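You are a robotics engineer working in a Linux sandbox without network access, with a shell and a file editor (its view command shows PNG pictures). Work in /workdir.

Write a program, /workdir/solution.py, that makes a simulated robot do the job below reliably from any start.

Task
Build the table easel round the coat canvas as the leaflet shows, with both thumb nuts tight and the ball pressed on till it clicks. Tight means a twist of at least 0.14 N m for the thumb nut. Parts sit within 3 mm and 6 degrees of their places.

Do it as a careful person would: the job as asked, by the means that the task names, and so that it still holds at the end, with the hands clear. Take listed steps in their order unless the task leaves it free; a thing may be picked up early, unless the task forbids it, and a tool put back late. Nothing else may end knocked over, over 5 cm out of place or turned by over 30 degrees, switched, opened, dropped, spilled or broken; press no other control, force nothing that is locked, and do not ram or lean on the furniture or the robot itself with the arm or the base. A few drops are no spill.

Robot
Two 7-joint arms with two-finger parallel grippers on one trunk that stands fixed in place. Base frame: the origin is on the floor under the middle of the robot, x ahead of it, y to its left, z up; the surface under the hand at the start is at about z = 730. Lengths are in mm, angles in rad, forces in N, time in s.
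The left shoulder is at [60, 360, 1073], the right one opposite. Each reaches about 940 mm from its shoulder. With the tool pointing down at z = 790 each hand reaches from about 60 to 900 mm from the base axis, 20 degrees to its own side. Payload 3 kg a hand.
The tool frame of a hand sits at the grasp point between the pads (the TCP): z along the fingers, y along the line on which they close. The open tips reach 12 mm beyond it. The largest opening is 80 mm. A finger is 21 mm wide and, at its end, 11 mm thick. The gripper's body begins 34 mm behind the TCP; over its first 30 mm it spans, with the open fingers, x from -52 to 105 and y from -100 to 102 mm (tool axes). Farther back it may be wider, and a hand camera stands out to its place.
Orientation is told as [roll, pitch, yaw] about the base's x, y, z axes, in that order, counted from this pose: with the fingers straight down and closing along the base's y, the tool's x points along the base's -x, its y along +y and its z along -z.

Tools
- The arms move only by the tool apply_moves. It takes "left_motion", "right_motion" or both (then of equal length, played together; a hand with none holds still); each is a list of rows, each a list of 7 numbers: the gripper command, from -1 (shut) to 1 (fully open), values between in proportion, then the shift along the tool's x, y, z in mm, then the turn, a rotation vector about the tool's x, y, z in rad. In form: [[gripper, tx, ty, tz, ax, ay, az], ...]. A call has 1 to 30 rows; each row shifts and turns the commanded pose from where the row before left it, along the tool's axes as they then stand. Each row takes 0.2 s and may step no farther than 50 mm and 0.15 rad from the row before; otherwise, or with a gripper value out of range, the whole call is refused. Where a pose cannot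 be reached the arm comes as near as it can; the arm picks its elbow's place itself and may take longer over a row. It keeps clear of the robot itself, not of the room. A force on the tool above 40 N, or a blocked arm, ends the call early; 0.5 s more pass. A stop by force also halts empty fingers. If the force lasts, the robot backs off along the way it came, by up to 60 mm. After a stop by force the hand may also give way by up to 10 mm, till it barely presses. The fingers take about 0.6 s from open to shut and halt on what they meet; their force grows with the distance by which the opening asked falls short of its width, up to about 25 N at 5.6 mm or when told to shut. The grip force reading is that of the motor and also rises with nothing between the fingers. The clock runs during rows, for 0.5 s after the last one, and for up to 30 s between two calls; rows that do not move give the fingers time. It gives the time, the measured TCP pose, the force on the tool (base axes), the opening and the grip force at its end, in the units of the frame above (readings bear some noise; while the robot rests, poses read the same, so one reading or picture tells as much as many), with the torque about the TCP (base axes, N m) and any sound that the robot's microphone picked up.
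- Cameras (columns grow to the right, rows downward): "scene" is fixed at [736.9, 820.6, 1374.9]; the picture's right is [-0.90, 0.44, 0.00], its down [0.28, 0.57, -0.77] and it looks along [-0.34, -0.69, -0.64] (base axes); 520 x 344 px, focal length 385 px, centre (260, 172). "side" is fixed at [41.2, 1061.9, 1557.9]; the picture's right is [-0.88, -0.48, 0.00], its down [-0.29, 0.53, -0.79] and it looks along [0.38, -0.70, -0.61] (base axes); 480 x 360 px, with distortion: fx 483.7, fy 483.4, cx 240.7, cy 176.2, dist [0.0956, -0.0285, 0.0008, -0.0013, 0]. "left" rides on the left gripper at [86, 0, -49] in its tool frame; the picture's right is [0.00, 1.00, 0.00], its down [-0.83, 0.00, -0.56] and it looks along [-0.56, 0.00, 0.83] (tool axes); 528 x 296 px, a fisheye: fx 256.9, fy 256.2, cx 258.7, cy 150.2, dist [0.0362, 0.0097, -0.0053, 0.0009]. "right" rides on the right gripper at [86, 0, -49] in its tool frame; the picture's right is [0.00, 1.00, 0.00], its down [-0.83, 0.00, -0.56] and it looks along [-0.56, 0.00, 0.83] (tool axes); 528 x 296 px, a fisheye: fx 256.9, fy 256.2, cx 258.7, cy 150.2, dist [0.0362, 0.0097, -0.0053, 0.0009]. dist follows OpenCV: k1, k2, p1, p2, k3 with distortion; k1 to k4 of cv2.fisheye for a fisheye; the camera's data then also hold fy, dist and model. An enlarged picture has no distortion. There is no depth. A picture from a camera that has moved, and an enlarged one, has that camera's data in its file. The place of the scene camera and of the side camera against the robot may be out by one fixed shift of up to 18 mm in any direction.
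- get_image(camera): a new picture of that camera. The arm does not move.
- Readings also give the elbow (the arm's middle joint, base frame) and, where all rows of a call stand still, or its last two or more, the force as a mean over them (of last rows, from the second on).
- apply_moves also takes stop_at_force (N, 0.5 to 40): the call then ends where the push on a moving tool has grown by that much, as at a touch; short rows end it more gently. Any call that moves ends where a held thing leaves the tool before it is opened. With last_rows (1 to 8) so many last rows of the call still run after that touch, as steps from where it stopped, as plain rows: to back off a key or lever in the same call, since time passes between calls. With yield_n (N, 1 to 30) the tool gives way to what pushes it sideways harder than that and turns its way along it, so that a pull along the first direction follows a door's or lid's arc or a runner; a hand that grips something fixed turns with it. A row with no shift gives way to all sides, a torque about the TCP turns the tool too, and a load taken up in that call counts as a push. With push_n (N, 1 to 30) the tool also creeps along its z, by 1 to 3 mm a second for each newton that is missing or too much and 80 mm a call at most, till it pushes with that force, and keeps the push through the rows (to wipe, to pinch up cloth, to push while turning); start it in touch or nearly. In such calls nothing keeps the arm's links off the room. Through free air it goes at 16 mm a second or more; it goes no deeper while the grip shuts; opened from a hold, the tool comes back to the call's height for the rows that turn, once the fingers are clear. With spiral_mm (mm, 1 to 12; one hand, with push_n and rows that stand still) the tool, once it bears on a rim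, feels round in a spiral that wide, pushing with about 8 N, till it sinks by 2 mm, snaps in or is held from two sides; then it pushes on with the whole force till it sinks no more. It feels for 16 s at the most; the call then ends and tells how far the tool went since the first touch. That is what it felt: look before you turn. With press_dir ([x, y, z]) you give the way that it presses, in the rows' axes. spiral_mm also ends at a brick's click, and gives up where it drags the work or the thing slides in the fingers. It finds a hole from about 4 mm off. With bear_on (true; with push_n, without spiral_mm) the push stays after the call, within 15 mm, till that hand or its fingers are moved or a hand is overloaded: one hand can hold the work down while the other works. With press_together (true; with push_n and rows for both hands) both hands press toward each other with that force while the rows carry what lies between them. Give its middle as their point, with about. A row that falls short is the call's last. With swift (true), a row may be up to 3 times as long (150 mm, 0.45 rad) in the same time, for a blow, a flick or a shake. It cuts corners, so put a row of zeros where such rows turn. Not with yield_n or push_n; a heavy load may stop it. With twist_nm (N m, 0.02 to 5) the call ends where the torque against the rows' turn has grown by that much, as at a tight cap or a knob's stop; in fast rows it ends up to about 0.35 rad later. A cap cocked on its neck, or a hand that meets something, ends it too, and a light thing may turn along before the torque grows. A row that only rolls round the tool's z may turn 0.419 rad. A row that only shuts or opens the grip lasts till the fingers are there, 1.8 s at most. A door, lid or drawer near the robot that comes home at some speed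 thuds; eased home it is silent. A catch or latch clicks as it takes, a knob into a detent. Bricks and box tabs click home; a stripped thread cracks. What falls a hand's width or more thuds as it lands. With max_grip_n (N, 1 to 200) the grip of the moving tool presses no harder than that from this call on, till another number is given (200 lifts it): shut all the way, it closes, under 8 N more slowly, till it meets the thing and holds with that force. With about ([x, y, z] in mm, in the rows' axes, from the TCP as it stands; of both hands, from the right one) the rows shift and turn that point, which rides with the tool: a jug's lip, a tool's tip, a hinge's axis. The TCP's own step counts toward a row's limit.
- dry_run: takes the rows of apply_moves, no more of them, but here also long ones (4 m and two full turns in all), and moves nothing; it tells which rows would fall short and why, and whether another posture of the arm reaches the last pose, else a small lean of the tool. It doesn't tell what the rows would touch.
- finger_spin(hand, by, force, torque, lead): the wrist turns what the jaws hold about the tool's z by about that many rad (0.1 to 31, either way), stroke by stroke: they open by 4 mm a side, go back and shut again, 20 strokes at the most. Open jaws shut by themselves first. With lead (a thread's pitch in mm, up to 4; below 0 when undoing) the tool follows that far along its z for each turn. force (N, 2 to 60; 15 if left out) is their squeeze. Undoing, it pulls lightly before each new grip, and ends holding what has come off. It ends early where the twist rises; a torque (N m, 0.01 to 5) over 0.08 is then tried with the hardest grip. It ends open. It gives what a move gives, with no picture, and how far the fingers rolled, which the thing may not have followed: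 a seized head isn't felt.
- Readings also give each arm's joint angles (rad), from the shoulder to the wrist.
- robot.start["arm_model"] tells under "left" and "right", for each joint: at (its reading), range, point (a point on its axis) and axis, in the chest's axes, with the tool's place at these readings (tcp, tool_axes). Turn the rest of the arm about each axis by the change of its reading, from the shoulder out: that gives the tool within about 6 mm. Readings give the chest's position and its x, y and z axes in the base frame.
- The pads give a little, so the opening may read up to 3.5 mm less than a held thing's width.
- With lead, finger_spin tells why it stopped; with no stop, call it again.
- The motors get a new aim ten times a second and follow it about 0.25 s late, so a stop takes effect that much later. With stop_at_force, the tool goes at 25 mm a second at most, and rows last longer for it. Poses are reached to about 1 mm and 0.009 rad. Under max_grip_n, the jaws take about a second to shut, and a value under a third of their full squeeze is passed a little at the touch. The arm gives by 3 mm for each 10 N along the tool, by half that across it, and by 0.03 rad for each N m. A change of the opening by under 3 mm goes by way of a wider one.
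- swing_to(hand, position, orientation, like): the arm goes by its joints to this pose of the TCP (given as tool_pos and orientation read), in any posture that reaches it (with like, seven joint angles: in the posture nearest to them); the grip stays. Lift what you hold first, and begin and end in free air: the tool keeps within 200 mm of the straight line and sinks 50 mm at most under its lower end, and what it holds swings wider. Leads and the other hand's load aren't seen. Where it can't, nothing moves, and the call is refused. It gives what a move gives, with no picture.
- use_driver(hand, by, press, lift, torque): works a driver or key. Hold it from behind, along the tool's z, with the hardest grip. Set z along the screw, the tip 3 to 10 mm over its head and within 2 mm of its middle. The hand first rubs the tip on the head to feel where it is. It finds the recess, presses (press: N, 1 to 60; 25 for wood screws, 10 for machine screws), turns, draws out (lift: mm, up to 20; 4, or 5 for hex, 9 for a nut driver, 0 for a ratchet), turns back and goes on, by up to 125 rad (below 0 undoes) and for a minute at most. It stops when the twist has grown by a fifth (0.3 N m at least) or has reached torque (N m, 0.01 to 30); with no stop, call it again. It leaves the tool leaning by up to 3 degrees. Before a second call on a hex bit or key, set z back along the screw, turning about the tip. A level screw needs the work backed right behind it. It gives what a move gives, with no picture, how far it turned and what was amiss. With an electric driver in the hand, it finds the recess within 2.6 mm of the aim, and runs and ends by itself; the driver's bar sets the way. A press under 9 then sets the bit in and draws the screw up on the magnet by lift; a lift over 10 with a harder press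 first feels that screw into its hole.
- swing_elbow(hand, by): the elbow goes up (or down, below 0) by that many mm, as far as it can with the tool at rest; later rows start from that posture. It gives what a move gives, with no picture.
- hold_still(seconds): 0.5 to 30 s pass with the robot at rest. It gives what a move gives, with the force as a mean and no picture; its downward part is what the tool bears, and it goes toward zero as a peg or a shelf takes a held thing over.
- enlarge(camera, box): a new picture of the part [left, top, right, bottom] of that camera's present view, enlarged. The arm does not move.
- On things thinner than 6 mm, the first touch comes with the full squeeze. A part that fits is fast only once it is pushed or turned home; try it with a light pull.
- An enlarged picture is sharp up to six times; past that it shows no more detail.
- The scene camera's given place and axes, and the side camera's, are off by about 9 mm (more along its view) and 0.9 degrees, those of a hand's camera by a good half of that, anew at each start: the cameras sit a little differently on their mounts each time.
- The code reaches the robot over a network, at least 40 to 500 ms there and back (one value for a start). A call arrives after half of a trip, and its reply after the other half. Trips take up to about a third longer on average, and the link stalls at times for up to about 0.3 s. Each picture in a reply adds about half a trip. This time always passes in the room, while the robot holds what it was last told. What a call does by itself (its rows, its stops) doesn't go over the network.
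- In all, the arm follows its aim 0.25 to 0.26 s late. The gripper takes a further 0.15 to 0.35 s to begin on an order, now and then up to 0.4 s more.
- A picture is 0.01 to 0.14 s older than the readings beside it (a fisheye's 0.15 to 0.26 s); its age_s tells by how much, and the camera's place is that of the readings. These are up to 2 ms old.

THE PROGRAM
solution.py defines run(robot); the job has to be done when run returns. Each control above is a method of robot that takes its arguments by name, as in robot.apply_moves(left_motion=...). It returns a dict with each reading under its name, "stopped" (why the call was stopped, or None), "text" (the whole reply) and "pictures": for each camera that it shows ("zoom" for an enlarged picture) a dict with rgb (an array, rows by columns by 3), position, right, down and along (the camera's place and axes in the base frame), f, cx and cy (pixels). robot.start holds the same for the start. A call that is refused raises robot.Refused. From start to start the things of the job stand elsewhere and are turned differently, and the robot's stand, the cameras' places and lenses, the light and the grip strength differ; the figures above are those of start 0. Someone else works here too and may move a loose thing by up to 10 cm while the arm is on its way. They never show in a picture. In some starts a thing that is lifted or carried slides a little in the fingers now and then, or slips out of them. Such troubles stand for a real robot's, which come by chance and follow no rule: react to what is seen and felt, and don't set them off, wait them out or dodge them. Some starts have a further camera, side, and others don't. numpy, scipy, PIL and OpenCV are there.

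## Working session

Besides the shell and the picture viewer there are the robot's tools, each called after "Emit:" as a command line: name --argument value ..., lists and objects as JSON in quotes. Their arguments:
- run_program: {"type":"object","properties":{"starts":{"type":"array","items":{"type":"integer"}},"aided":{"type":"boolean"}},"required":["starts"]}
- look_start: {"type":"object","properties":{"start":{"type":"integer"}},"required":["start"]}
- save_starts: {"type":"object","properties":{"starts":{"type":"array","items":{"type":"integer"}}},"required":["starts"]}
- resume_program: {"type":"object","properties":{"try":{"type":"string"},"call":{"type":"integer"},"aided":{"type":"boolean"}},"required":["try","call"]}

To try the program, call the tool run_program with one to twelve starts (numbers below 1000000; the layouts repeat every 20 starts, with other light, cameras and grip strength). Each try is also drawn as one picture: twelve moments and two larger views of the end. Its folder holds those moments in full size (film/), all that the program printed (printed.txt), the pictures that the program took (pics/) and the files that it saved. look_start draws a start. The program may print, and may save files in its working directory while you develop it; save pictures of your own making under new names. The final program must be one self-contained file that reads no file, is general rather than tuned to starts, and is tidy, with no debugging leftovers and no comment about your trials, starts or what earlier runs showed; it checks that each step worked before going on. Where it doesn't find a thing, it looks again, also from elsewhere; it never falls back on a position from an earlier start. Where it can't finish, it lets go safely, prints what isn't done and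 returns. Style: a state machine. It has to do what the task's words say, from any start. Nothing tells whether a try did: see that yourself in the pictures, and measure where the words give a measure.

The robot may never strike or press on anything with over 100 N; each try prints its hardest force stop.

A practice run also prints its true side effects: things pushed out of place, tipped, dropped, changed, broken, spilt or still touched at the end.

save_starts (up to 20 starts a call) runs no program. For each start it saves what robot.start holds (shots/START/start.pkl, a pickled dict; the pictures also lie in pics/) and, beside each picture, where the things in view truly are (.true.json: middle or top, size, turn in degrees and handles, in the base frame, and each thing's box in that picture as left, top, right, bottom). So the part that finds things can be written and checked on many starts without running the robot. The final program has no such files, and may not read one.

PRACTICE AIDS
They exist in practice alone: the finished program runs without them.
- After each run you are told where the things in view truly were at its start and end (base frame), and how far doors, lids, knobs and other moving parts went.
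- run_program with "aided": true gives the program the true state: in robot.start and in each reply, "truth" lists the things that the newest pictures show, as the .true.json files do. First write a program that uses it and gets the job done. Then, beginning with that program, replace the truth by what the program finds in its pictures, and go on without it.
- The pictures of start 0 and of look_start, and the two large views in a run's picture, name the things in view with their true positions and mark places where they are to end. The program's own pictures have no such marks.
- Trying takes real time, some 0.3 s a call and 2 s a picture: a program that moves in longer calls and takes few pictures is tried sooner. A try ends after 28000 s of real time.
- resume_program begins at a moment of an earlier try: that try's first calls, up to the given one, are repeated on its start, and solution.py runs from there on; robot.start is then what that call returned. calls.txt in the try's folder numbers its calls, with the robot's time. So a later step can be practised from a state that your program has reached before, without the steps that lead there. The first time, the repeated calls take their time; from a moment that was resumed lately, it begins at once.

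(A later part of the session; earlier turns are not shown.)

```bash
cd /workdir; cat src/b_parts.py src/c_vision.py
```

```text
# ---------------------------------------------------------------------------
# The kit. Each part's axes are those of the built easel: x to its back, z up.
# ---------------------------------------------------------------------------

DECK = 36.0                                            # top of the box over the mat
SOCKETS = frame((29.3, 0, 60.3), rot(8 * DEG * Y))     # between the two mouths; the easel leans back
POST_Y = 50.0
RING = (-49.8, -62.0)
CLIP_X, CLIP_Y = -56.5, (-6.0, 40.0)
SLOT_Z = (8.0, 31.0)
MAT_HALF, MAT_THICKNESS = np.array([170.0, 350.0]), 8.0
TABLE = np.array([(-210.0, -915.0), (490.0, 435.0)])   # its corners, from the middle of the mat
PAGE = turn(30 * DEG * Y)                              # how the leaflet leans
PEG_HOLE, SHOULDER, STUD_TOP = 35.7, 138.0, 166.0      # over an upright's foot
PEG_PIN = 17.5
BALL_MIDDLE = 11.8


def make_box():
    s = Shape(4.0).block((-77.5, 77.5), (-90, 90), (0, DECK), base=False)
    s.add(Shape(3.0).block((-16, 16), (-75, 75), (-25, 0), base=False), SOCKETS)
    s.step = 2.5
    s.rectangle(-77.5, (-29, 29), SLOT_Z)
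    s.lathe([(21.2, DECK), (21.2, DECK + 6.5)], (*RING, 0))
    s.circle((*RING, DECK + 6.5), 17.3).circle((*RING, DECK + 6.5), 21.2)
    for y, side in itertools.product(CLIP_Y, (-1, 1)):
        across, (middle, inner, lip, outer) = (y - 4, y + 4), CLIP_X + side * np.array([0, 6, 8.5, 11.8])
        s.block((middle, outer), across, (DECK, DECK + 7), edges='')
        s.block((inner, outer), across, (DECK, DECK + 13), edges='')
        s.block((lip, outer), across, (DECK, DECK + 16), edges='').rectangle((lip, outer), across, DECK + 16)
        for edge in across:
            s.line((outer, edge, DECK), (outer, edge, DECK + 16))
    return s.done()


def make_upright():
    s = Shape().block((-7, 7), (-7, 7), (1.5, SHOULDER), base=False)
    s.block((-5.5, 5.5), (-5.5, 5.5), (0, 1.5), edges='').rectangle((-5.5, 5.5), (-5.5, 5.5), 0)
    s.step = 1.5
    s.lathe([(2.55, SHOULDER), (2.55, STUD_TOP - 1), (1.6, STUD_TOP)])
    return s.circle((-7, 0, PEG_HOLE), 2.8, X).circle((7, 0, PEG_HOLE), 2.8, X).done()


def make_ledge():
    s = Shape().block((-38, 13), (-72, 72), (0, 12)).block((-38, -32.3), (-72, 72), (12, 16.7), base=False)
    s.block((-12.8, -8.5), (-38, 38), (12, 16.7), base=False)
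    for y in (-POST_Y, POST_Y):
        s.rectangle((-7.5, 7.5), (y - 7.5, y + 7.5), 12)
    return s.done()


def make_rail():
    s = Shape().block((-13, 13), (-65, 65), (0, 18)).rectangle((-5.5, 5.5), (-9.5, 9.5), 18)
    return s.circle((0, -POST_Y, 18), 3.5).circle((0, POST_Y, 18), 3.5).done()


def make_mast():
    s = Shape().block((-5, 5), (-9, 9), (0, 88), edges='z').lathe([(3.5, 88), (3.5, 96.5), (2.2, 98)])
    return s.rectangle((-3.5, 3.5), (-7.5, 7.5), 0).rectangle((-4, 4), (-8, 8), 88).done()


def make_clamp():
    s = Shape(2.0).block((-37, 11), (-22, 22), (0, 16)).block((-37, -33), (-22, 22), (-6, 0))
    return s.rectangle((-5.5, 5.5), (-9.5, 9.5), 16).done()


def make_drawer():
    s = Shape().block((0, 118.5), (-28, 28), (0, 3), edges='')
    for x, y in (((0, 6), (-28, 28)), ((113, 118.5), (-28, 28)), ((0, 118.5), (-28, -24)), ((0, 118.5), (24, 28))):
        s.block(x, y, (0, 22), edges='')
    s.rectangle((0, 118.5), (-28, 28), 0).rectangle((0, 118.5), (-28, 28), 22).rectangle((6, 113), (-24, 24), 22)
    for x, y in itertools.product((0, 118.5), (-28, 28)):
        s.line((x, y, 0), (x, y, 22))
    s.step = 1.5
    s.lathe([(3.3, 0), (3.3, 7)], (0, 0, 11), -X)
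    return s.lathe([(5, 6.5), (6.1, 7.6), (6.1, 12.8), (4.8, 14)], (0, 0, 11), -X).done()


def make_peg():
    s = Shape(1.5).lathe([(1.5, 0), (2.6, 1.9), (2.6, PEG_PIN)])
    return s.lathe([(6, PEG_PIN), (6.35, PEG_PIN + 0.4), (6.35, 37.2), (4.8, 39)]).done()


def make_nut():
    s = Shape(1.5).lathe([(6.4, 0), (7, 0.6), (7, 3.8)]).lathe([(10.6, 3.8), (11.7, 4.9), (11.7, 12.9), (10.6, 14)])
    return s.circle((0, 0, 14), 3.3).circle((0, 0, 0), 3.3).done()


def make_ball():
    a = np.radians(np.arange(-56, 89, 16))
    s = Shape(1.5).lathe(np.column_stack([11.9 * np.cos(a), BALL_MIDDLE + 11.9 * np.sin(a)]))
    return s.lathe([(7.5, 0), (7.5, 3)]).circle((0, 0, 0), 3.7).done()


def make_pot():
    s = Shape(2.0).lathe([(16.5, 0), (17.05, 27.8)]).lathe([(17.4, 27.8), (17.4, 30)])
    return s.circle((0, 0, 30), 15.7).circle((0, 0, 30), 17.4).done()


def make_brush():
    s = Shape(2.0).lathe([(2.8, -60), (4.5, -42), (5, -25), (5, 20), (3.8, 40)], axis=Y)
    return s.lathe([(3.8, 40), (3.6, 48), (0.6, 60)], axis=Y).done()


def make_canvas():
    return Shape(5.0).block((-8, 8), (-50, 50), (0, 150)).done()


def make_mat():
    """The work mat with its grey rests; the origin is the middle of its top."""
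    (x, y), s = MAT_HALF, Shape(8.0)
    s.rectangle((-x, x), (-y, y), 0)
    for side in (-1, 1):
        s.block((-x, x), (side * y - side, side * y), (-MAT_THICKNESS, 0), edges='')
        s.block((side * x - side, side * x), (-y, y), (-MAT_THICKNESS, 0), edges='')
    s.step = 4.0
    s.block((-16, 6), (-313, -229), (0, 20), base=False)
    for y in (-140, -170):
        s.block((101, 137), (y - 4, y + 4), (0, 7), base=False)
    for x in (117.5, 142.5):
        s.block((x - 4, x + 4), (-310, -240), (0, 16), base=False)
    for x, y in (*itertools.product((-125, -73), (202, 290)), (135, 210), (135, 270), (53, -205), (53, -251)):
        s.block((x - 12, x + 12), (y - 4, y + 4), (0, 8), edges='')
    for x, y in itertools.product((43.5, 62.5), (-205, -251)):
        s.block((x - 2.5, x + 2.5), (y - 4, y + 4), (8, 15), edges='')
    return s.lathe([(3, 0), (3, 8)], (-74, -299, 0)).done()


def make_leaflet():
    """The leaflet on its stand; the origin is on the table, under the middle of its lower edge."""
    page = Shape(10.0).block((0, 4), (-210, 210), (6, 306), edges='').rectangle(0, (-210, 210), (6, 306))
    for z in (14.5, 102, 189, 276.5):
        page.line((0, -201, z), (0, 201, z))
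    for y, z in ((-201.5, 14.5), (-121, 102), (-40.3, 14.5), (40.3, 102), (121, 14.5), (201.5, 14.5)):
        page.line((0, y, z), (0, y, 276.5))
    page.step = 3.0
    page.rectangle(0, (-158, -83), (23, 85))
    return Shape().add(page, PAGE).block((0, 190), (-210, 210), (0, 4), edges='').done(9.0)


def make_room():
    """The walls and the shelf round the table, in the mat's axes."""
    s = Shape().block((TABLE[1][0], TABLE[1][0] + 1), (TABLE[0][1], TABLE[1][1]), (0, 700), edges='')
    s.block((-400, TABLE[1][0]), (TABLE[0][1] - 1, TABLE[0][1]), (0, 700), edges='')
    return s.block((80, TABLE[1][0]), (TABLE[1][1] + 10, TABLE[1][1] + 200), (0, 700), edges='').done(30.0)


SHAPES = {'mat': make_mat(), 'leaflet': make_leaflet(), 'room': make_room(),
          'box': make_box(), 'upright': make_upright(), 'ledge': make_ledge(), 'rail': make_rail(),
          'mast': make_mast(), 'clamp': make_clamp(), 'drawer': make_drawer(), 'peg': make_peg(),
          'nut': make_nut(), 'ball': make_ball(), 'pot': make_pot(), 'brush': make_brush(),
          'canvas': make_canvas()}
# ---------------------------------------------------------------------------
# Pictures, and fitting a shape's edges to them
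# ---------------------------------------------------------------------------

TONE = 64
CAMERA_ERROR = (6, 6, 6, 0.012, 0.012, 0.012)          # mm and rad, of a camera on its mount
VIEW_ERROR = (0.15, 0.15, 0.15, 0.0007, 0.0007, 0.0007)   # of one picture as a whole


class Camera:
    """How a hand's camera differs from what the robot states of it, and how well that is known."""

    def __init__(self):
        self.offset, self.known = np.eye(4), certainty(CAMERA_ERROR)


class View:
    """An undistorted picture with its camera's pose (x right, y down, z along)."""

    def __init__(self, picture, camera):
        self.rgb, self.camera = np.asarray(picture['rgb']), camera
        self.middle = np.array([picture['cx'], picture['cy']], float)
        self.given, self.f = camera_pose(picture), float(picture['f'])
        self.size = np.array(self.rgb.shape[1::-1])
        self.screens = []
        self._cache = {}
        self.correct()

    def correct(self, error=np.zeros(6)):
        self.pose = self.given @ self.camera.offset @ frame(error[:3], rot(error[3:]))

    @property
    def eye(self):
        return self.pose[:3, 3]

    def project(self, points):
        q = (np.asarray(points, float) - self.eye) @ self.pose[:3, :3]
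        return self.f * q[..., :2] / np.maximum(q[..., 2:], 1.0) + self.middle

    def project_sheet(self, points):
        """The same for an array of rows and columns, but faster."""
        K = np.array([[self.f, 0, self.middle[0]], [0, self.f, self.middle[1]], [0, 0, 1]])
        q = cv2.transform(points.astype(np.float32), K @ inv(self.pose)[:3])
        return q[..., :2] / np.maximum(q[..., 2:], 1)

    def ray(self, pixels):
        xy = (np.asarray(pixels, float) - self.middle) / self.f
        return np.concatenate([xy, np.ones_like(xy[..., :1])], -1) @ self.pose[:3, :3].T

    def at_height(self, pixels, z):
        ray = self.ray(pixels)
        return self.eye + ray * (z - self.eye[2]) / ray[..., 2:]

    def scale(self, point):
        """Pixels to the mm at a point."""
        return self.f / np.maximum((point - self.eye) @ self.pose[:3, 2], 20.0)

    def contains(self, pixels, margin=0):
        inside = (pixels >= margin) & (pixels <= self.size - 1 - margin)
        return inside[..., 0] & inside[..., 1]

    def hidden(self, points, others=()):
        """Which points lie behind the hands or the other things."""
        return screened(self.eye, points, [*self.screens, *others])

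    def tones(self, blur):
        """The picture smoothed, in steps of 1/TONE."""
        if blur not in self._cache:
            self._cache[blur] = cv2.GaussianBlur(TONE * self.rgb.astype(np.int16), (0, 0), blur)
        return self._cache[blur]


def screened(eye, points, solids):
    """Which points cannot be seen from eye for the solids, a list of (shape, pose)."""
    hidden = np.zeros(len(points), bool)
    rays = points - eye
    for shape, T in solids if len(points) else ():
        centre = apply(T, shape.centre) - eye
        s = np.clip(rays @ centre / (rays ** 2).sum(1), 0, 1)
        near = np.linalg.norm(s[:, None] * rays - centre, axis=1) < shape.radius
        if near.any():
            back = inv(T)
            hidden[near] |= shape.blocks(apply(back, eye), apply(back, points[near]))
    return hidden


def camera_pose(picture):
    axes = np.column_stack([picture['right'], picture['down'], picture['along']])
    u, _, vt = np.linalg.svd(axes.astype(float))
    return frame(picture['position'], u @ vt)


def sample(image, pixels):
    pixels = pixels.astype(np.float32)
    return cv2.remap(image, pixels[..., 0], pixels[..., 1], cv2.INTER_LINEAR,
                     borderMode=cv2.BORDER_REPLICATE)


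def visible_edges(shape, pose, view, others=()):
    """A shape's edge points in a view: in its own axes, as pixels, and their normals."""
    centre = apply(pose, shape.centre)
    if not view.contains(view.project(centre), -2 * shape.radius * view.scale(centre)):
        return np.zeros((0, 3)), np.zeros((0, 2)), np.zeros((0, 2))
    points, tangents = shape.edges(apply(inv(pose), view.eye))
    world = apply(pose, points)
    pixels = view.project(world)
    along = view.project(world + tangents @ pose[:3, :3].T) - pixels
    keep = view.contains(pixels, 3) & (np.linalg.norm(along, axis=1) > 0.25 * view.scale(pose[:3, 3]))
    keep[keep] = ~view.hidden(world[keep], others)
    along = unit(along[keep])
    return points[keep], pixels[keep], np.column_stack([-along[:, 1], along[:, 0]])


def nearest_edges(view, pixels, normals, reach):
    """Offset (pixels) and strength of the picture's edge across each point."""
    step = max(0.7, reach / 10)
    k = np.arange(-np.ceil(reach / step) - 2, np.ceil(reach / step) + 3) * step
    image = view.tones(0.6 if step < 1 else 1.0 if step < 2 else 1.8)
    across = pixels[:, None] + k[None, :, None] * normals[:, None]
    along = max(1.5, step) * np.column_stack([normals[:, 1], -normals[:, 0]])[:, None]
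    profile = sum(sample(image, across + s * along).astype(np.float32) for s in (-1, 0, 1)) / (3 * TONE) + 25
    change = (profile[:, 2:] - profile[:, :-2]) / cv2.blur(profile, (9, 1), borderType=cv2.BORDER_REPLICATE)[:, 1:-1]
    change = np.linalg.norm(2 * change - change.mean(2, keepdims=True), axis=2)     # colour counts above brightness
    left, mid, right = change[:, :-2], change[:, 1:-1], change[:, 2:]
    merit = np.sqrt(mid) * np.exp(-0.5 * (k[2:-2] / reach) ** 2) * ((mid >= left) & (mid >= right))
    rows, best = np.arange(len(pixels)), merit.argmax(1)
    a, b, c = left[rows, best], mid[rows, best], right[rows, best]
    offset = k[2:-2][best] + step * np.clip(0.5 * (c - a) / np.maximum(2 * b - a - c, 1e-6), -0.5, 0.5)
    return offset, np.where(merit[rows, best] > 0, np.clip((b - 0.025) / 0.15, 0, 1), 0)


def pixel_rates(view, world, normals):
    """How far each pixel moves along its normal for a shift of its point."""
    q = (world - view.eye) @ view.pose[:3, :3]
    slope = -(normals * q[:, :2]).sum(1) / q[:, 2]
    return (view.f / q[:, 2:] * np.column_stack([normals, slope])) @ view.pose[:3, :3].T


def edge_misses(shape, pose, view, reach, others):
    """A shape's visible edge points, the directions in which they miss the picture's edges, by how many mm,
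    and how strong and how finely drawn those edges are; None if there are no such points.
    """
    points, pixels, normals = visible_edges(shape, pose, view, others)
    if not len(points):
        return None
    offset, strength = nearest_edges(view, pixels, normals, max(reach * view.scale(apply(pose, shape.centre)), 1.5))
    world = apply(pose, points)
    scale = view.scale(world)
    return world, pixel_rates(view, world, normals) / scale[:, None], offset / scale, strength, scale


def nudge(pose, centre, step):
    """Shift a pose by step[:3] and turn it about centre by step[3:]."""
    R = rot(step[3:])
    return frame(R @ (pose[:3, 3] - centre) + centre + step[:3], R @ pose[:3, :3])


def difference(shape, pose, other):
    """The nudge about a shape's centre that takes it from the other pose to this one."""
    return np.r_[apply(pose, shape.centre) - apply(other, shape.centre), rotvec(pose @ inv(other))]


def robust_step(J, residual, weight, spread, prior, drift):
    """Weighted least squares that pays little heed to outliers."""
    step = np.zeros(J.shape[1])
    for _ in range(4):
        w = weight / (1 + ((residual - J @ step) / spread) ** 2)
        step = np.linalg.solve((J.T * w) @ J + prior, (J.T * w) @ residual - prior @ drift)
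    return step


def fit(shape, pose, views, reaches=(4, 2.5, 1.5, 1, 0.6, 0.6), sigma=(10, 10, 10, 0.3, 0.3, 0.3),
        others=()):
    """Move a pose till the shape's edges lie on those of the views.

    reaches: how far (mm) edges are sought in each round; sigma: how far the
    pose is expected to be off along and about the three axes, or its certainty.
    """
    first = pose
    prior = sigma if np.ndim(sigma) == 2 else certainty(sigma)
    for reach in reaches:
        centre = apply(pose, shape.centre)
        found = list(filter(None, (edge_misses(shape, pose, view, reach, others) for view in views)))
        if not found:
            break
        world, rates, misses, strength, scale = map(np.concatenate, zip(*found))
        step = robust_step(np.hstack([rates, np.cross(world - centre, rates)]), misses,
                           strength / (0.3 ** 2 + scale ** -2), 0.35 * reach, prior, difference(shape, pose, first))
        pose = nudge(pose, centre, step)
    return pose


def agreement(shape, pose, views, others=(), within=0.5):
    """The share of a shape's visible edges that the views bear out, and their number."""
    found = []
    for view in views:
        points, pixels, normals = visible_edges(shape, pose, view, others)
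        if len(points):
            near = max(within * view.scale(apply(pose, shape.centre)), 1.2)
            offset, strength = nearest_edges(view, pixels, normals, 1.5 * near)
            found.append(np.sqrt(strength) * np.exp(-0.5 * (offset / near) ** 2))
    found = np.concatenate(found) if found else np.zeros(0)
    return found.sum() / (len(found) + 3), len(found)


def lever(offset):
    """Turns a nudge about one point into the same nudge about another, that lies at an offset from it."""
    A = np.eye(6)
    A[:3, 3:] = np.cross(offset, np.eye(3))
    return A


def certainty(sigma, thing=None, axes=None):
    """The weights of a pose's six errors, from how large they may be along and about some axes."""
    A = np.eye(6) if axes is None else np.kron(np.eye(2), axes[:3, :3].T) @ lever(axes[:3, 3] - thing.centre)
    return A.T @ np.diag(1 / np.square(sigma, dtype=float)) @ A


def best_fit(shape, starts, views, others, sigma, margin=0.0):
    """The best of the fits from several starting poses, and its agreement. The first has a head start of margin."""
    fits = [fit(shape, pose, views, (4, 3, 2, 1.5, 1), sigma, others) for pose in starts]
    shares = np.array([agreement(shape, pose, views, others, 0.7)[0] for pose in fits])
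    best = shares.argmax() if shares.max() > shares[0] + margin else 0
    return fits[best], shares[best]


# A thing is at about this place in its parent's axes (or in the base's, if that is None), with this certainty.
Tie = namedtuple('Tie', 'thing parent place weights')


def edge_equations(thing, view, reach, screens):
    """For each edge point of a thing: its rates for errors of the camera and of the thing, its miss and weight."""
    others = [(other.shape, other.pose) for other in screens if other is not thing]
    found = edge_misses(thing.shape, thing.pose, view, reach, others)
    if not found:
        return None
    (world, rates, misses, strength, scale), R = found, view.pose[:3, :3]
    seeing = -np.hstack([rates @ R, np.cross(world - view.eye, rates) @ R])
    J = np.hstack([seeing, seeing, rates, np.cross(world - thing.centre, rates)])
    return J, misses, strength / (0.8 ** 2 + scale ** -2)


def adjust(ties, views, reaches, screens):
    """Fit the tied things, the cameras' mounts and each picture's own small error together."""
    things = list(dict.fromkeys(tie.thing for tie in ties))
    cameras = list(dict.fromkeys(view.camera for view in views))
    at = {key: np.arange(6 * i, 6 * i + 6) for i, key in enumerate([*cameras, *views, *things])}
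    fixed = block_diag(*[camera.known for camera in cameras], *[certainty(VIEW_ERROR)] * len(views),
                       np.zeros((6 * len(things),) * 2))
    moved = np.zeros(len(fixed))
    for reach in reaches:
        prior, pull = fixed.copy(), -fixed @ moved
        for thing, parent, place, weights in ties:
            J = np.zeros((6, len(fixed)))
            J[:, at[thing]] = np.eye(6)
            if parent:
                J[:, at[parent]], place = -lever(thing.centre - parent.centre), parent.pose @ place
            prior += J.T @ weights @ J
            pull -= J.T @ weights @ difference(thing.shape, thing.pose, place)
        blocks = [(np.r_[at[view.camera], at[view], at[thing]], edge_equations(thing, view, reach, screens))
                  for view in views for thing in things]
        step = np.zeros(len(fixed))
        for _ in range(4):
            H, g = prior.copy(), pull.copy()
            for columns, (J, miss, weight) in (block for block in blocks if block[1]):
                weighted = J.T * (weight / (1 + ((miss - J @ step[columns]) / (0.4 * reach)) ** 2))
                H[np.ix_(columns, columns)] += weighted @ J
                g[columns] += weighted @ miss
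            step = np.linalg.solve(H, g)
        moved += step
        for camera in cameras:
            camera.offset = camera.offset @ frame(step[at[camera]][:3], rot(step[at[camera]][3:]))
        for view in views:
            view.correct(moved[at[view]])
        for thing in things:
            thing.pose = nudge(thing.pose, thing.centre, step[at[thing]])
    spread = np.linalg.inv(H)
    for camera in cameras:
        camera.known = np.linalg.inv(spread[np.ix_(at[camera], at[camera])])


def calibrate(things, views, reaches):
    """Find anew how the cameras sit on the hands, from pictures of the mat and of things that rest on it."""
    mat, ties = things[0], []
    for view in views:
        view.camera.known = certainty(CAMERA_ERROR)
    for thing in things:
        tilt = 1e-5 if thing.kind in ('mat', 'box') else 0.03
        ties.append(Tie(thing, None, thing.pose, certainty((20, 20, 20, tilt, tilt, 0.1))))
        if thing.kind == 'box':
            place = inv(mat.pose) @ thing.pose
            ties.append(Tie(thing, mat, shifted(place, -place[2, 3] * Z), certainty((99, 99, 0.1, 9, 9, 9))))
    adjust(ties, views, reaches, [thing for thing in things if thing.kind == 'box'])
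```

```bash
cd /workdir; cat src/h_grips.py
```

```text
# ---------------------------------------------------------------------------
# Choosing how to hold a part
# ---------------------------------------------------------------------------

# pose: the tool's, in the part's axes; slack: by how much the width may shrink as the part turns between the pads;
# margin: the least room that the hand is to have, which may be less once the grip has been taken.
Grip = namedtuple('Grip', 'pose width cost slack margin', defaults=[0, 1.2])

# The line on which the fingers may close, the part's width there, and points between the pads.
GRIP_SITES = {
    'upright': [(axis, 14, [(0, 0, z) for z in (85, 110, 50)]) for axis in (X, Y)],
    'mast': [(axis, width, [(0, 0, z) for z in (52, 72, 25)]) for axis, width in ((X, 10), (Y, 18))],
    'ledge': [(X, 51, [(-12.5, y, 9) for y in (12.5, -12.5, 45, -45)]),
              (Z, 16.7, [(-22, y, 8.3) for y in (25, -25)]), (Z, 12, [(2, y, 6) for y in (25, -25)])],
    'rail': [(X, 26, [(0, y, 9) for y in (0, 35, -35)]), (Z, 18, [(0, y, 9) for y in (25, -25)])],
    'clamp': [(Y, 44, [(-13, 0, 8)]), (X, 48, [(-13, 0, 8)]), (Z, 16, [(-19, y, 8) for y in (10, -10)])],
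    'canvas': [(X, 16, [(0, y, 138) for y in (25, -25, 34, -34)])],
    'drawer': [(Y, 56, [(x, 0, 12) for x in (40, 60, 95)]), (Z, 22, [(40, y, 11) for y in (26, -26)])],
    'peg': [(Y, 12.7, [(0, 0, z) for z in (31, 25, 39)]), (Y, 5.2, [(0, 0, 5)]), (Z, 39, [(0, 0, 19.5)])],
    'nut': [(Y, 23.4, [(0, 0, 9)]), (Z, 14, [(0, 0, 7)])],
    'ball': [(Y, 23.8, [(0, 0, BALL_MIDDLE)])],
    'pot': [(Y, 34.4, [(0, 0, 20)])],
    'brush': [(X, 10, [(0, -7, 0)])]}
# How far askew (degrees) the fingers may close on a lying part, its width that way, and the middle along it.
PINCH_SITES = {'peg': [(25, 20.6, 28.3), (45, 26, 27), (68, 39, 19.5)]}
# Where the fingertips may push a part home.
PUSH_SITES = {'upright': [(0, 0, 166)], 'peg': [(0, 0, 39)], 'ledge': [(2, 0, 12)], 'mast': [(0, 0, 98)],
              'rail': [(0, y, 18) for y in (20, -20)], 'clamp': [(-8, y, 16) for y in (20, -20)],
              'ball': [(0, 0, 23.7)], 'drawer': [(-14, 0, 11)], 'pot': [(0, y, 30) for y in (16, -16)]}
HOPELESS = 30.0            # the cost of what cannot be done
STROKE = 60.0              # how far the open hand comes straight up to a part


def symmetries(kind):
    """The turns that leave a part looking and fitting the same."""
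    count = 36 if kind == 'brush' else 24 if kind in ROUND else 2 if kind in ('upright', 'mast', 'rail') else 1
    return np.array([turn(2 * np.pi * i / count * ROUND.get(kind, Z)) for i in range(count)])


def stands_clear(kind, pose, opening, outs):
    """Whether the hand at a pose misses a part that is shifted by each of outs, in tool axes."""
    cloud = SHAPES[kind].cloud
    cloud = apply(inv(pose), cloud[::1 + len(cloud) // 1200])
    return all(box_distance(cloud + out, *hand_boxes(round(opening))).min() > 1.5 for out in outs)


@functools.lru_cache(maxsize=None)
def grips(kind):
    """All ways to hold a part in which the hand touches it with the pads alone."""
    found = []
    for closing, width, points in GRIP_SITES[kind]:
        straight = X if closing is Z else -Z
        flips = (1,) if len(symmetries(kind)) > 1 and closing is not Z else (1, -1)
        tilts = range(-30, 31, 10) if kind in ROUND and closing is Z else range(-180, 180, 10)
        for point, depth, tilt, flip in itertools.product(points, (11, 7.5, 4.7, 3), tilts, flips):
            approach = rot(tilt * DEG * closing) @ straight
            square = approach if kind == 'ball' else rot(round(tilt / 90) * np.pi / 2 * closing) @ straight
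            slant = np.linalg.norm(np.cross(approach, square))
            corner = FINGER_TIP * (approach @ square) + FINGER_HALF * slant
            pose = tool_frame(point + (depth - corner) * square, approach, flip * closing)
            if stands_clear(kind, pose, width + 6, (0 * Z, 20 * Z)):
                lever = np.linalg.norm(point - SHAPES[kind].centre) * (3 if kind == 'ledge' else 1)
                found.append(Grip(pose, width, 0.012 * lever + 0.003 * (11 - depth) ** 3 + 0.3 * slant))
    return found


@functools.lru_cache(maxsize=None)
def pinches(kind):
    """Rough grips, good enough to take a part out of a tight corner and set it aside."""
    found = []
    for (skew, width, middle), side, tilt, depth, flip in itertools.product(
            PINCH_SITES.get(kind, ()), (1, -1), np.arange(-50, 51, 10) * DEG, (4.7, 3), (1, -1)):
        closing = rot(side * skew * DEG * X) @ Y
        corner = FINGER_TIP * np.cos(tilt) + FINGER_HALF * abs(np.sin(tilt))
        pose = tool_frame((depth - corner, 0, middle), rot(tilt * closing) @ X, flip * closing)
        if stands_clear(kind, pose, width + 6, (0 * Z, 20 * Z)):
            found.append(Grip(pose, width, 3 + skew / 40 + 0.003 * (11 - depth) ** 3, width - GRIP_SITES[kind][0][1]))
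    return found


@functools.lru_cache(maxsize=None)
def pokes(kind):
    """Poses in which the shut fingers' tips, or an edge of them, bear on a part to push it home."""
    found, inward = [], X if kind == 'drawer' else -Z
    spins = (0,) if kind in ROUND else range(0, 360, 30)
    for point, spin, tilt in itertools.product(PUSH_SITES.get(kind, ()), spins, range(-70, 71, 10)):
        closing = rot(spin * DEG * inward) @ Y
        pose = tool_frame(point, rot(tilt * DEG * closing) @ inward, closing)
        local = inward @ pose[:3, :3]
        pose = pose @ frame((-FINGER_HALF * np.sign(local[0].round(3)), 0, -FINGER_TIP))
        if stands_clear(kind, pose, 0, (2.5 * local, 12 * local)):
            found.append(Grip(pose, 0.0, 0.5 * abs(local[0])))
    return found


# One arm's use of a grip at a place: the cost so far, the tool's pose there, how wide the fingers
# open, at which pose of the way they let go, the use that this one follows, and the arm's posture.
Option = namedtuple('Option', 'cost arm grip tool opening stop before posture', defaults=[None] * 5)


def fresh_options(arms, choices):
    return [Option(grip.cost, arm, grip) for arm in arms for grip in choices]


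def cheapest_first(options):
    return sorted(options, key=lambda option: option.cost)


class Berth:
    """A place where a part is taken or left.

    way lists the part's poses from that place outward, and it may be let go at any of the first
    `stops` of them. spares are the gaps that the open fingers may leave round it, the widest first.
    Where the other hand is to watch, a hand had better come from its own side.
    """

    def __init__(self, world, rig, part, way, spares, stops=1, watched=False):
        self.space = Space(world, rig.arms[0], but=[part], alone=True, around=(way[0][:3, 3], 330 + part.shape.radius))
        self.way, self.spares, self.stops, self.watched = np.array(way), spares, stops, watched
        self.turns = symmetries(part.kind)
        self.rated = {}

    def room(self, poses, opening):
        """The least clearance of the hand along some poses, told up to 8 mm."""
        free = min(8, self.space.height(poses[0], opening) + 3)
        for pose in poses:
            if free > 0:
                free = min(free, self.space.hand(pose, opening, 8))
        return free

    def rate(self, hold, width, margin=1.2):
        """The cost of cramped room for a hold, how wide to open the fingers, and where."""
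        key = hold.tobytes(), width, margin
        if key not in self.rated:
            best, carried, closed = (np.inf, None, None), self.way @ hold, 8
            for stop in reversed(range(self.stops)):
                closed = min(closed, self.room(carried[stop:None if stop == self.stops - 1 else stop + 1], width))
                stroke = [carried[stop] @ frame(-out * Z) for out in (0, 14, 34, STROKE)]
                for spare in self.spares if closed > margin else ():
                    free = min(closed, self.room(stroke, width + spare))
                    cost = ((8 - free) / 5) ** 2 + 0.05 * (self.spares[0] - spare) + 0.3 * stop
                    if free > margin and cost < best[0]:
                        best = cost, min(width + spare, 80), stop
                    if free == closed:
                        break
            self.rated[key] = best
        return self.rated[key]

    def usable(self, grip):
        """The grip under those turns of the part that keep the hand above the table."""
        holds = self.turns @ grip.pose
        tools = self.way[self.stops - 1] @ holds
        return holds[(tools[:, 2, 2] < 0.3) & (self.space.height(tools, grip.width + self.spares[-1]) > grip.margin)]

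    def strains(self, arm, holds):
        """How hard each of some holds is on an arm, and its postures at both ends of the way."""
        tools = self.way[0] @ holds
        near, strains = arm.chain.solve(tools)
        far, able = near.copy(), np.isfinite(strains)
        if able.any():
            far[able], more = arm.chain.solve(self.way[-1] @ holds[able], near[able])
            back = arm.chain.solve(tools[able] @ frame(-STROKE * Z), near[able])[1]
            strains[able] = np.max([strains[able], more, back], 0)
        strains += 2.5 * self.watched * np.maximum(tools[:, :3, 2] @ arm.outward, 0) ** 2
        strains += 0.004 * np.maximum(-tools[:, :3, 3] @ arm.outward - 80, 0)
        for snag in arm.snags:
            strains += 1.2 * (np.linalg.norm((tools - snag)[:, :3] * (1, 1, 1, 0.01), axis=(1, 2)) < 0.5)
        return strains, near, far

    def extend(self, options, most=None):
        """The options, or the cheapest of them, carried on to this place as far as they can be."""
        usable = ((option, self.usable(option.grip)) for option in cheapest_first(options))
        usable = list(itertools.islice(((option, holds) for option, holds in usable if len(holds)), most))
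        found = []
        for arm in dict.fromkeys(option.arm for option, _ in usable):
            own = [(option, holds) for option, holds in usable if option.arm is arm]
            stack, end = np.concatenate([holds for _, holds in own]), 0
            strains, near, far = self.strains(arm, stack)
            for option, holds in own:
                best, limit, end = None, option.cost + 7, end + len(holds)
                for i in end - len(holds) + np.argsort(strains[end - len(holds):end]):
                    if option.cost + strains[i] > limit - 0.1:
                        break
                    cost, opening, stop = self.rate(stack[i], option.grip.width, option.grip.margin)
                    cost += option.cost + strains[i]
                    if cost < limit:
                        free = min(30, *(self.space.links(q, arm) for q in (near[i], far[i])))
                        cost += ((30 - free) / 13) ** 2 if free > 6 else np.inf
                    if cost < limit:
                        limit = cost
                        best = Option(cost, arm, option.grip, self.way[0] @ stack[i], opening, stop, option, near[i])
                found += [best] if best else []
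        return cheapest_first(found)


def table_berth(world, rig, part, pose):
    """The berth of a part that lies about. A round one is turned till the fingers can close on it level."""
    if part.kind in ROUND:
        axis, closing, up = ROUND[part.kind], GRIP_SITES[part.kind][0][0], pose[2, :3]
        pose = pose @ turn(np.arctan2(-up @ closing, up @ np.cross(axis, closing)) * axis)
    return Berth(world, rig, part, [shifted(pose, lift * Z) for lift in (0, 15, 35, 60)], (16, 11, 7))


def plan_takes(world, rig, part, rough=False):
    """The ways to pick a part up, the cheapest first. A thin bar may be taken askew: it rolls as the fingers shut."""
    options, found = fresh_options(rig.arms, grips(part.kind) + rough * pinches(part.kind)), []
    for skew in (0, 11, 22) if part.kind in ('mast', 'upright') else (0,):
        for sign in {np.sign(skew), -np.sign(skew)} if not found or found[0].cost > 2 else ():
            berth = table_berth(world, rig, part, part.pose @ turn(sign * skew * DEG * Z))
            found = cheapest_first(found + [take._replace(cost=take.cost + 0.1 * skew) for take in berth.extend(options)])
    return found


def awkwardness(world, rig, part):
    return min([take.cost for take in plan_takes(world, rig, part)] + [HOPELESS])


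# ---------------------------------------------------------------------------
# Changing the grip: from hand to hand, or by way of the table
# ---------------------------------------------------------------------------

PASSING_SPARE = 12.0
# The directions that may point up when a part is put down, each with a cost.
STEADY_RESTS = {**{kind: [(ups[0], 0)] for kind, ups in RESTS.items()}, 'canvas': [(Z, 0)],
                'upright': [(Y, 0), (X, 0)], 'mast': [(X, 0), (Y, 0.2)], 'rail': [(Z, 0), (X, 0.5)],
                'peg': [(X, 0), (Z, 5)], 'nut': [(Z, 0), (-Z, 0.5)]}
SETTLING = ('nut', 'rail', 'peg')                      # these settle if they are let go at a slant


def hands_apart(poses, opening, other_opening):
    """The gap between a hand and another at each of some poses in its axes."""
    (middles, halves), (others, other_halves) = hand_boxes(round(opening)), hand_boxes(round(other_opening))
    theirs = poses[:, :3, :3].transpose(0, 2, 1)
    crossed = unit(np.cross(np.eye(3)[:, None], theirs[:, None]).reshape(-1, 9, 3))
    axes = np.concatenate([np.broadcast_to(np.eye(3), theirs.shape), theirs, crossed], 1).transpose(0, 2, 1)
    centres = (others @ theirs + poses[:, None, :3, 3]) @ axes
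    extents = (halves @ np.abs(axes))[:, :, None] + (other_halves @ np.abs(theirs @ axes))[:, None]
    return (np.abs((middles @ axes)[:, :, None] - centres[:, None]) - extents).max(3).min((1, 2))


def plan_hand_over(kind, holds, leaves):
    """Ways for the other hand to take over a held part, the cheapest first; tool is its pose in the giver's axes."""
    pairs = [(hold, leave) for hold in holds[:60] for leave in [x for x in leaves if x.arm is not hold.arm][:80]]
    if not pairs:
        return []
    turns = symmetries(kind)
    poses = np.concatenate([inv(hold.grip.pose) @ turns @ leave.grip.pose for hold, leave in pairs])
    costs = np.repeat([hold.cost + leave.cost for hold, leave in pairs], len(turns)) + 0.6 * (1 + poses[:, 2, 2])
    widths = np.repeat([(hold.grip.width, leave.grip.width) for hold, leave in pairs], len(turns), 0)
    order, found = np.array([i for i in np.argsort(costs) if poses[i, 2, 2] < 0.2][:20000]), []
    for chunk in np.split(order, range(400, len(order), 400)):
        if not len(chunk) or (len(found) > 8 and costs[chunk[0]] > cheapest_first(found)[0].cost):
            break
        for giving, taking in np.unique(widths[chunk], axis=0):
            these = chunk[(widths[chunk] == (giving, taking)).all(1)]
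            free = np.minimum(hands_apart(poses[these], giving, taking) + 1.5, 8)
            these, free = these[free > 2.7], free[free > 2.7]
            for back in (frame(-out * Z) for out in (0, 15, 40) if len(these)):
                free = np.minimum(free, hands_apart(poses[these] @ back, giving, taking + PASSING_SPARE))
                free = np.minimum(free, hands_apart(inv(back) @ poses[these], giving + PASSING_SPARE, taking))
            for i, room in zip(these[free > 2.5], free[free > 2.5]):
                hold, leave = pairs[i // len(turns)]
                found.append(Option(costs[i] + ((8 - room) / 5) ** 2, leave.arm, leave.grip, poses[i],
                                    leave.grip.width + PASSING_SPARE, 0, hold))
    return cheapest_first(found)


def meetings(world, giver, passing):
    """Poses for the giving hand, low over the table, that leave both arms at ease; the best first."""
    taker, wrists = giver.rig.other(giver), unit(Z - passing.tool[:3, 2])
    spots = np.array(list(itertools.product((400, 470, 540, 610), range(-240, 241, 120), (930, 1020, 1130))), float)
    spots = spots[world.on_table(spots - 30 * X)]
    space = Space(world, giver, alone=True)
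    room = space.tree.query(spots, distance_upper_bound=170)[0]
    spots = spots[np.argsort(np.abs(spots - (470, 0, 930)) @ (1, 0.6, 1) + 8 * (170 - np.minimum(room, 170)))[:8]]
    turns = [rot(yaw * Z) @ rot(roll * DEG * Y) @ swing(wrists, -giver.outward)
             for yaw in (0, -0.5, 0.5) for roll in range(0, 360, 15)]
    poses = np.array([frame(spot, R) for spot in spots for R in turns])
    (mine, strains), (theirs, more) = giver.chain.solve(poses), taker.chain.solve(poses @ passing.tool)
    costs = strains + more + 0.003 * (poses[:, 2, 3] - 930)
    for i in np.argsort(costs)[:60]:
        hands = [(poses[i], giver, mine[i]), (poses[i] @ passing.tool, taker, theirs[i])]
        if costs[i] < 6 and all(min(space.links(q, arm), space.height(pose, 80), space.hand(pose, 80),
                                    space.hand(pose @ frame(-STROKE * Z), 80)) > 25 for pose, arm, q in hands):
            yield poses[i]


def free_spots(world, arms, part):
    """Up to three places on the table with room round them, well within some arms' reach and not before the box."""
    radius, box = part.shape.radius, next(thing for thing in world.things if thing.kind == 'box')
    xs, ys = (np.arange(low + 70 + radius, high - 70 - radius, 20) for low, high in TABLE.T)
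    spots = apply(world.mat.pose, list(itertools.product(xs, ys, [0])))
    spots[:, 2] = world.floor(spots)
    cloud = Space(world, arms[0], but=[part], alone=True).cloud
    low, tall = (cKDTree(points[:, :2]).query(spots[:, :2])[0]
                 for points in (cloud, cloud[cloud[:, 2] > world.mat.pose[2, 3] + 30]))
    reach = np.max([np.linalg.norm((spots - arm.chain.points[1])[:, :2], axis=1) for arm in arms], 0)
    merit = (np.minimum(low - radius, 120 if part.kind == 'canvas' else 45) + 0.35 * np.minimum(tall, 190)
             + (spots[:, 2] - TABLE_HEIGHT) - 0.25 * np.maximum(np.abs(reach - 520) - 70, 0)
             - 0.04 * np.abs(spots[:, 1]) - 30 * (np.abs(spots[:, 1] - box.centre[1]) < 100 + radius))
    merit[low < radius + 4] = -np.inf
    for _ in range(3):
        if np.isfinite(merit.max()):
            yield spots[merit.argmax()]
            merit[np.linalg.norm(spots - spots[merit.argmax()], axis=1) < 130] = -np.inf


def resting(kind, up, yaw, spot, slant=0.0):
    """The pose of a part that lies on a spot with one of its directions up, or is held just over it at a slant."""
    shape = SHAPES[kind]
    pose = frame(R=rot(yaw * Z) @ swing(up, Z) @ rot(slant * Y)) @ frame(-shape.centre)
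    return shifted(pose, spot + (3 * bool(slant) - apply(pose, shape.vertices)[:, 2].min()) * Z)


def plan_stopover(world, rig, part, holds, leaves):
    """Ways to put a held part down where it can be taken anew, the cheapest first."""
    found, kind = [], part.kind
    spots = list(free_spots(world, [holds[0].arm, (leaves[0] if leaves[0].tool is not None else holds[0]).arm], part))

    @functools.lru_cache(maxsize=None)
    def onward(spot, up, yaw):
        berth = table_berth(world, rig, part, resting(kind, up, yaw, spot))
        return min([option.cost for option in berth.extend(leaves, 10)], default=7)

    for slant in (0, 0.42, -0.42) if kind in SETTLING else (0,):
        for spot, (up, cost) in itertools.product(spots, STEADY_RESTS[kind]):
            alike = kind in ROUND and abs(up @ ROUND[kind]) > 0.99
            yaws = (0, -0.5, 0.5) if kind == 'canvas' else (0,) if alike and not slant else np.arange(8) * np.pi / 4
            cost += 1.5 * bool(slant)
            for yaw in yaws if not found or holds[0].cost + cost + leaves[0].cost < found[0].cost - 0.3 else ():
                for put in table_berth(world, rig, part, resting(kind, up, yaw, spot, slant)).extend(holds, 8)[:1]:
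                    if not found or put.cost + cost + leaves[0].cost < found[0].cost:
                        total = put.cost + cost + onward(tuple(spot), tuple(up), yaw * (not alike))
                        found = cheapest_first([*found, put._replace(cost=total)])
    return found


def plan_drop(world, rig, part, hold):
    """A way to lay a held part down however it then comes to lie, for want of a better one."""
    spots = list(free_spots(world, [hold.arm], part))
    for lift in (0, 5, 10, 15):
        found = []
        for spot, lean, yaw in itertools.product(spots, (0, 0.6, -0.6), np.arange(6) * np.pi / 3):
            pose = resting(part.kind, hold.grip.pose[:3, :3] @ rot(lean * Y) @ -Z, yaw, spot + lift * Z)
            found += [put._replace(cost=put.cost + 0.1 * apply(pose, part.shape.centre)[2])
                      for put in table_berth(world, rig, part, pose).extend([hold])]
        if found:
            return cheapest_first(found)[0]
    raise Trouble(f'there is nowhere to put the {part.kind} down')


Route = namedtuple('Route', 'cost by option')          # by: 'direct', 'hand_over', 'stopover' or None


def plan_route(world, rig, part, holds, berth):
    """The best way to go on toward a berth from any of some holds on a part; with no berth, to set it aside."""
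    direct = berth.extend(holds) if berth else []
    routes = [Route(HOPELESS, None, None), *[Route(option.cost, 'direct', option) for option in direct[:1]]]
    if holds and (not direct or direct[0].cost > holds[0].cost + 4.5):
        leaves = fresh_options(rig.arms, grips(part.kind))
        leaves = berth.extend(leaves) if berth else cheapest_first(leaves)
        if leaves:
            routes += [Route(option.cost + 2.5, 'stopover', option)
                       for option in plan_stopover(world, rig, part, holds, leaves)[:1]]
        if leaves and berth:
            routes += [Route(option.cost + 3.5, 'hand_over', option)
                       for option in plan_hand_over(part.kind, holds, leaves)[:8]
                       if next(meetings(world, option.before.arm, option), None) is not None][:1]
    return min(routes, key=lambda route: route.cost)


def hindrance(world, points, movable, cost, plan):
    """The thing near some points whose removal lets plan find a clearly cheaper route, or None."""
    tree = cKDTree(points)
    distances = {thing: tree.query(apply(thing.pose, thing.shape.cloud))[0].min() - thing.centre[2] + points[:, 2].min()
                 for thing in movable}
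    near = sorted((thing for thing in movable if distances[thing] < 130), key=distances.get)[:3]
    for gone in [[thing] for thing in near] + [near] * (len(near) > 1):
        if plan(world.without(*gone)).cost < cost - 3.5:
            return gone[0]
    return None
```

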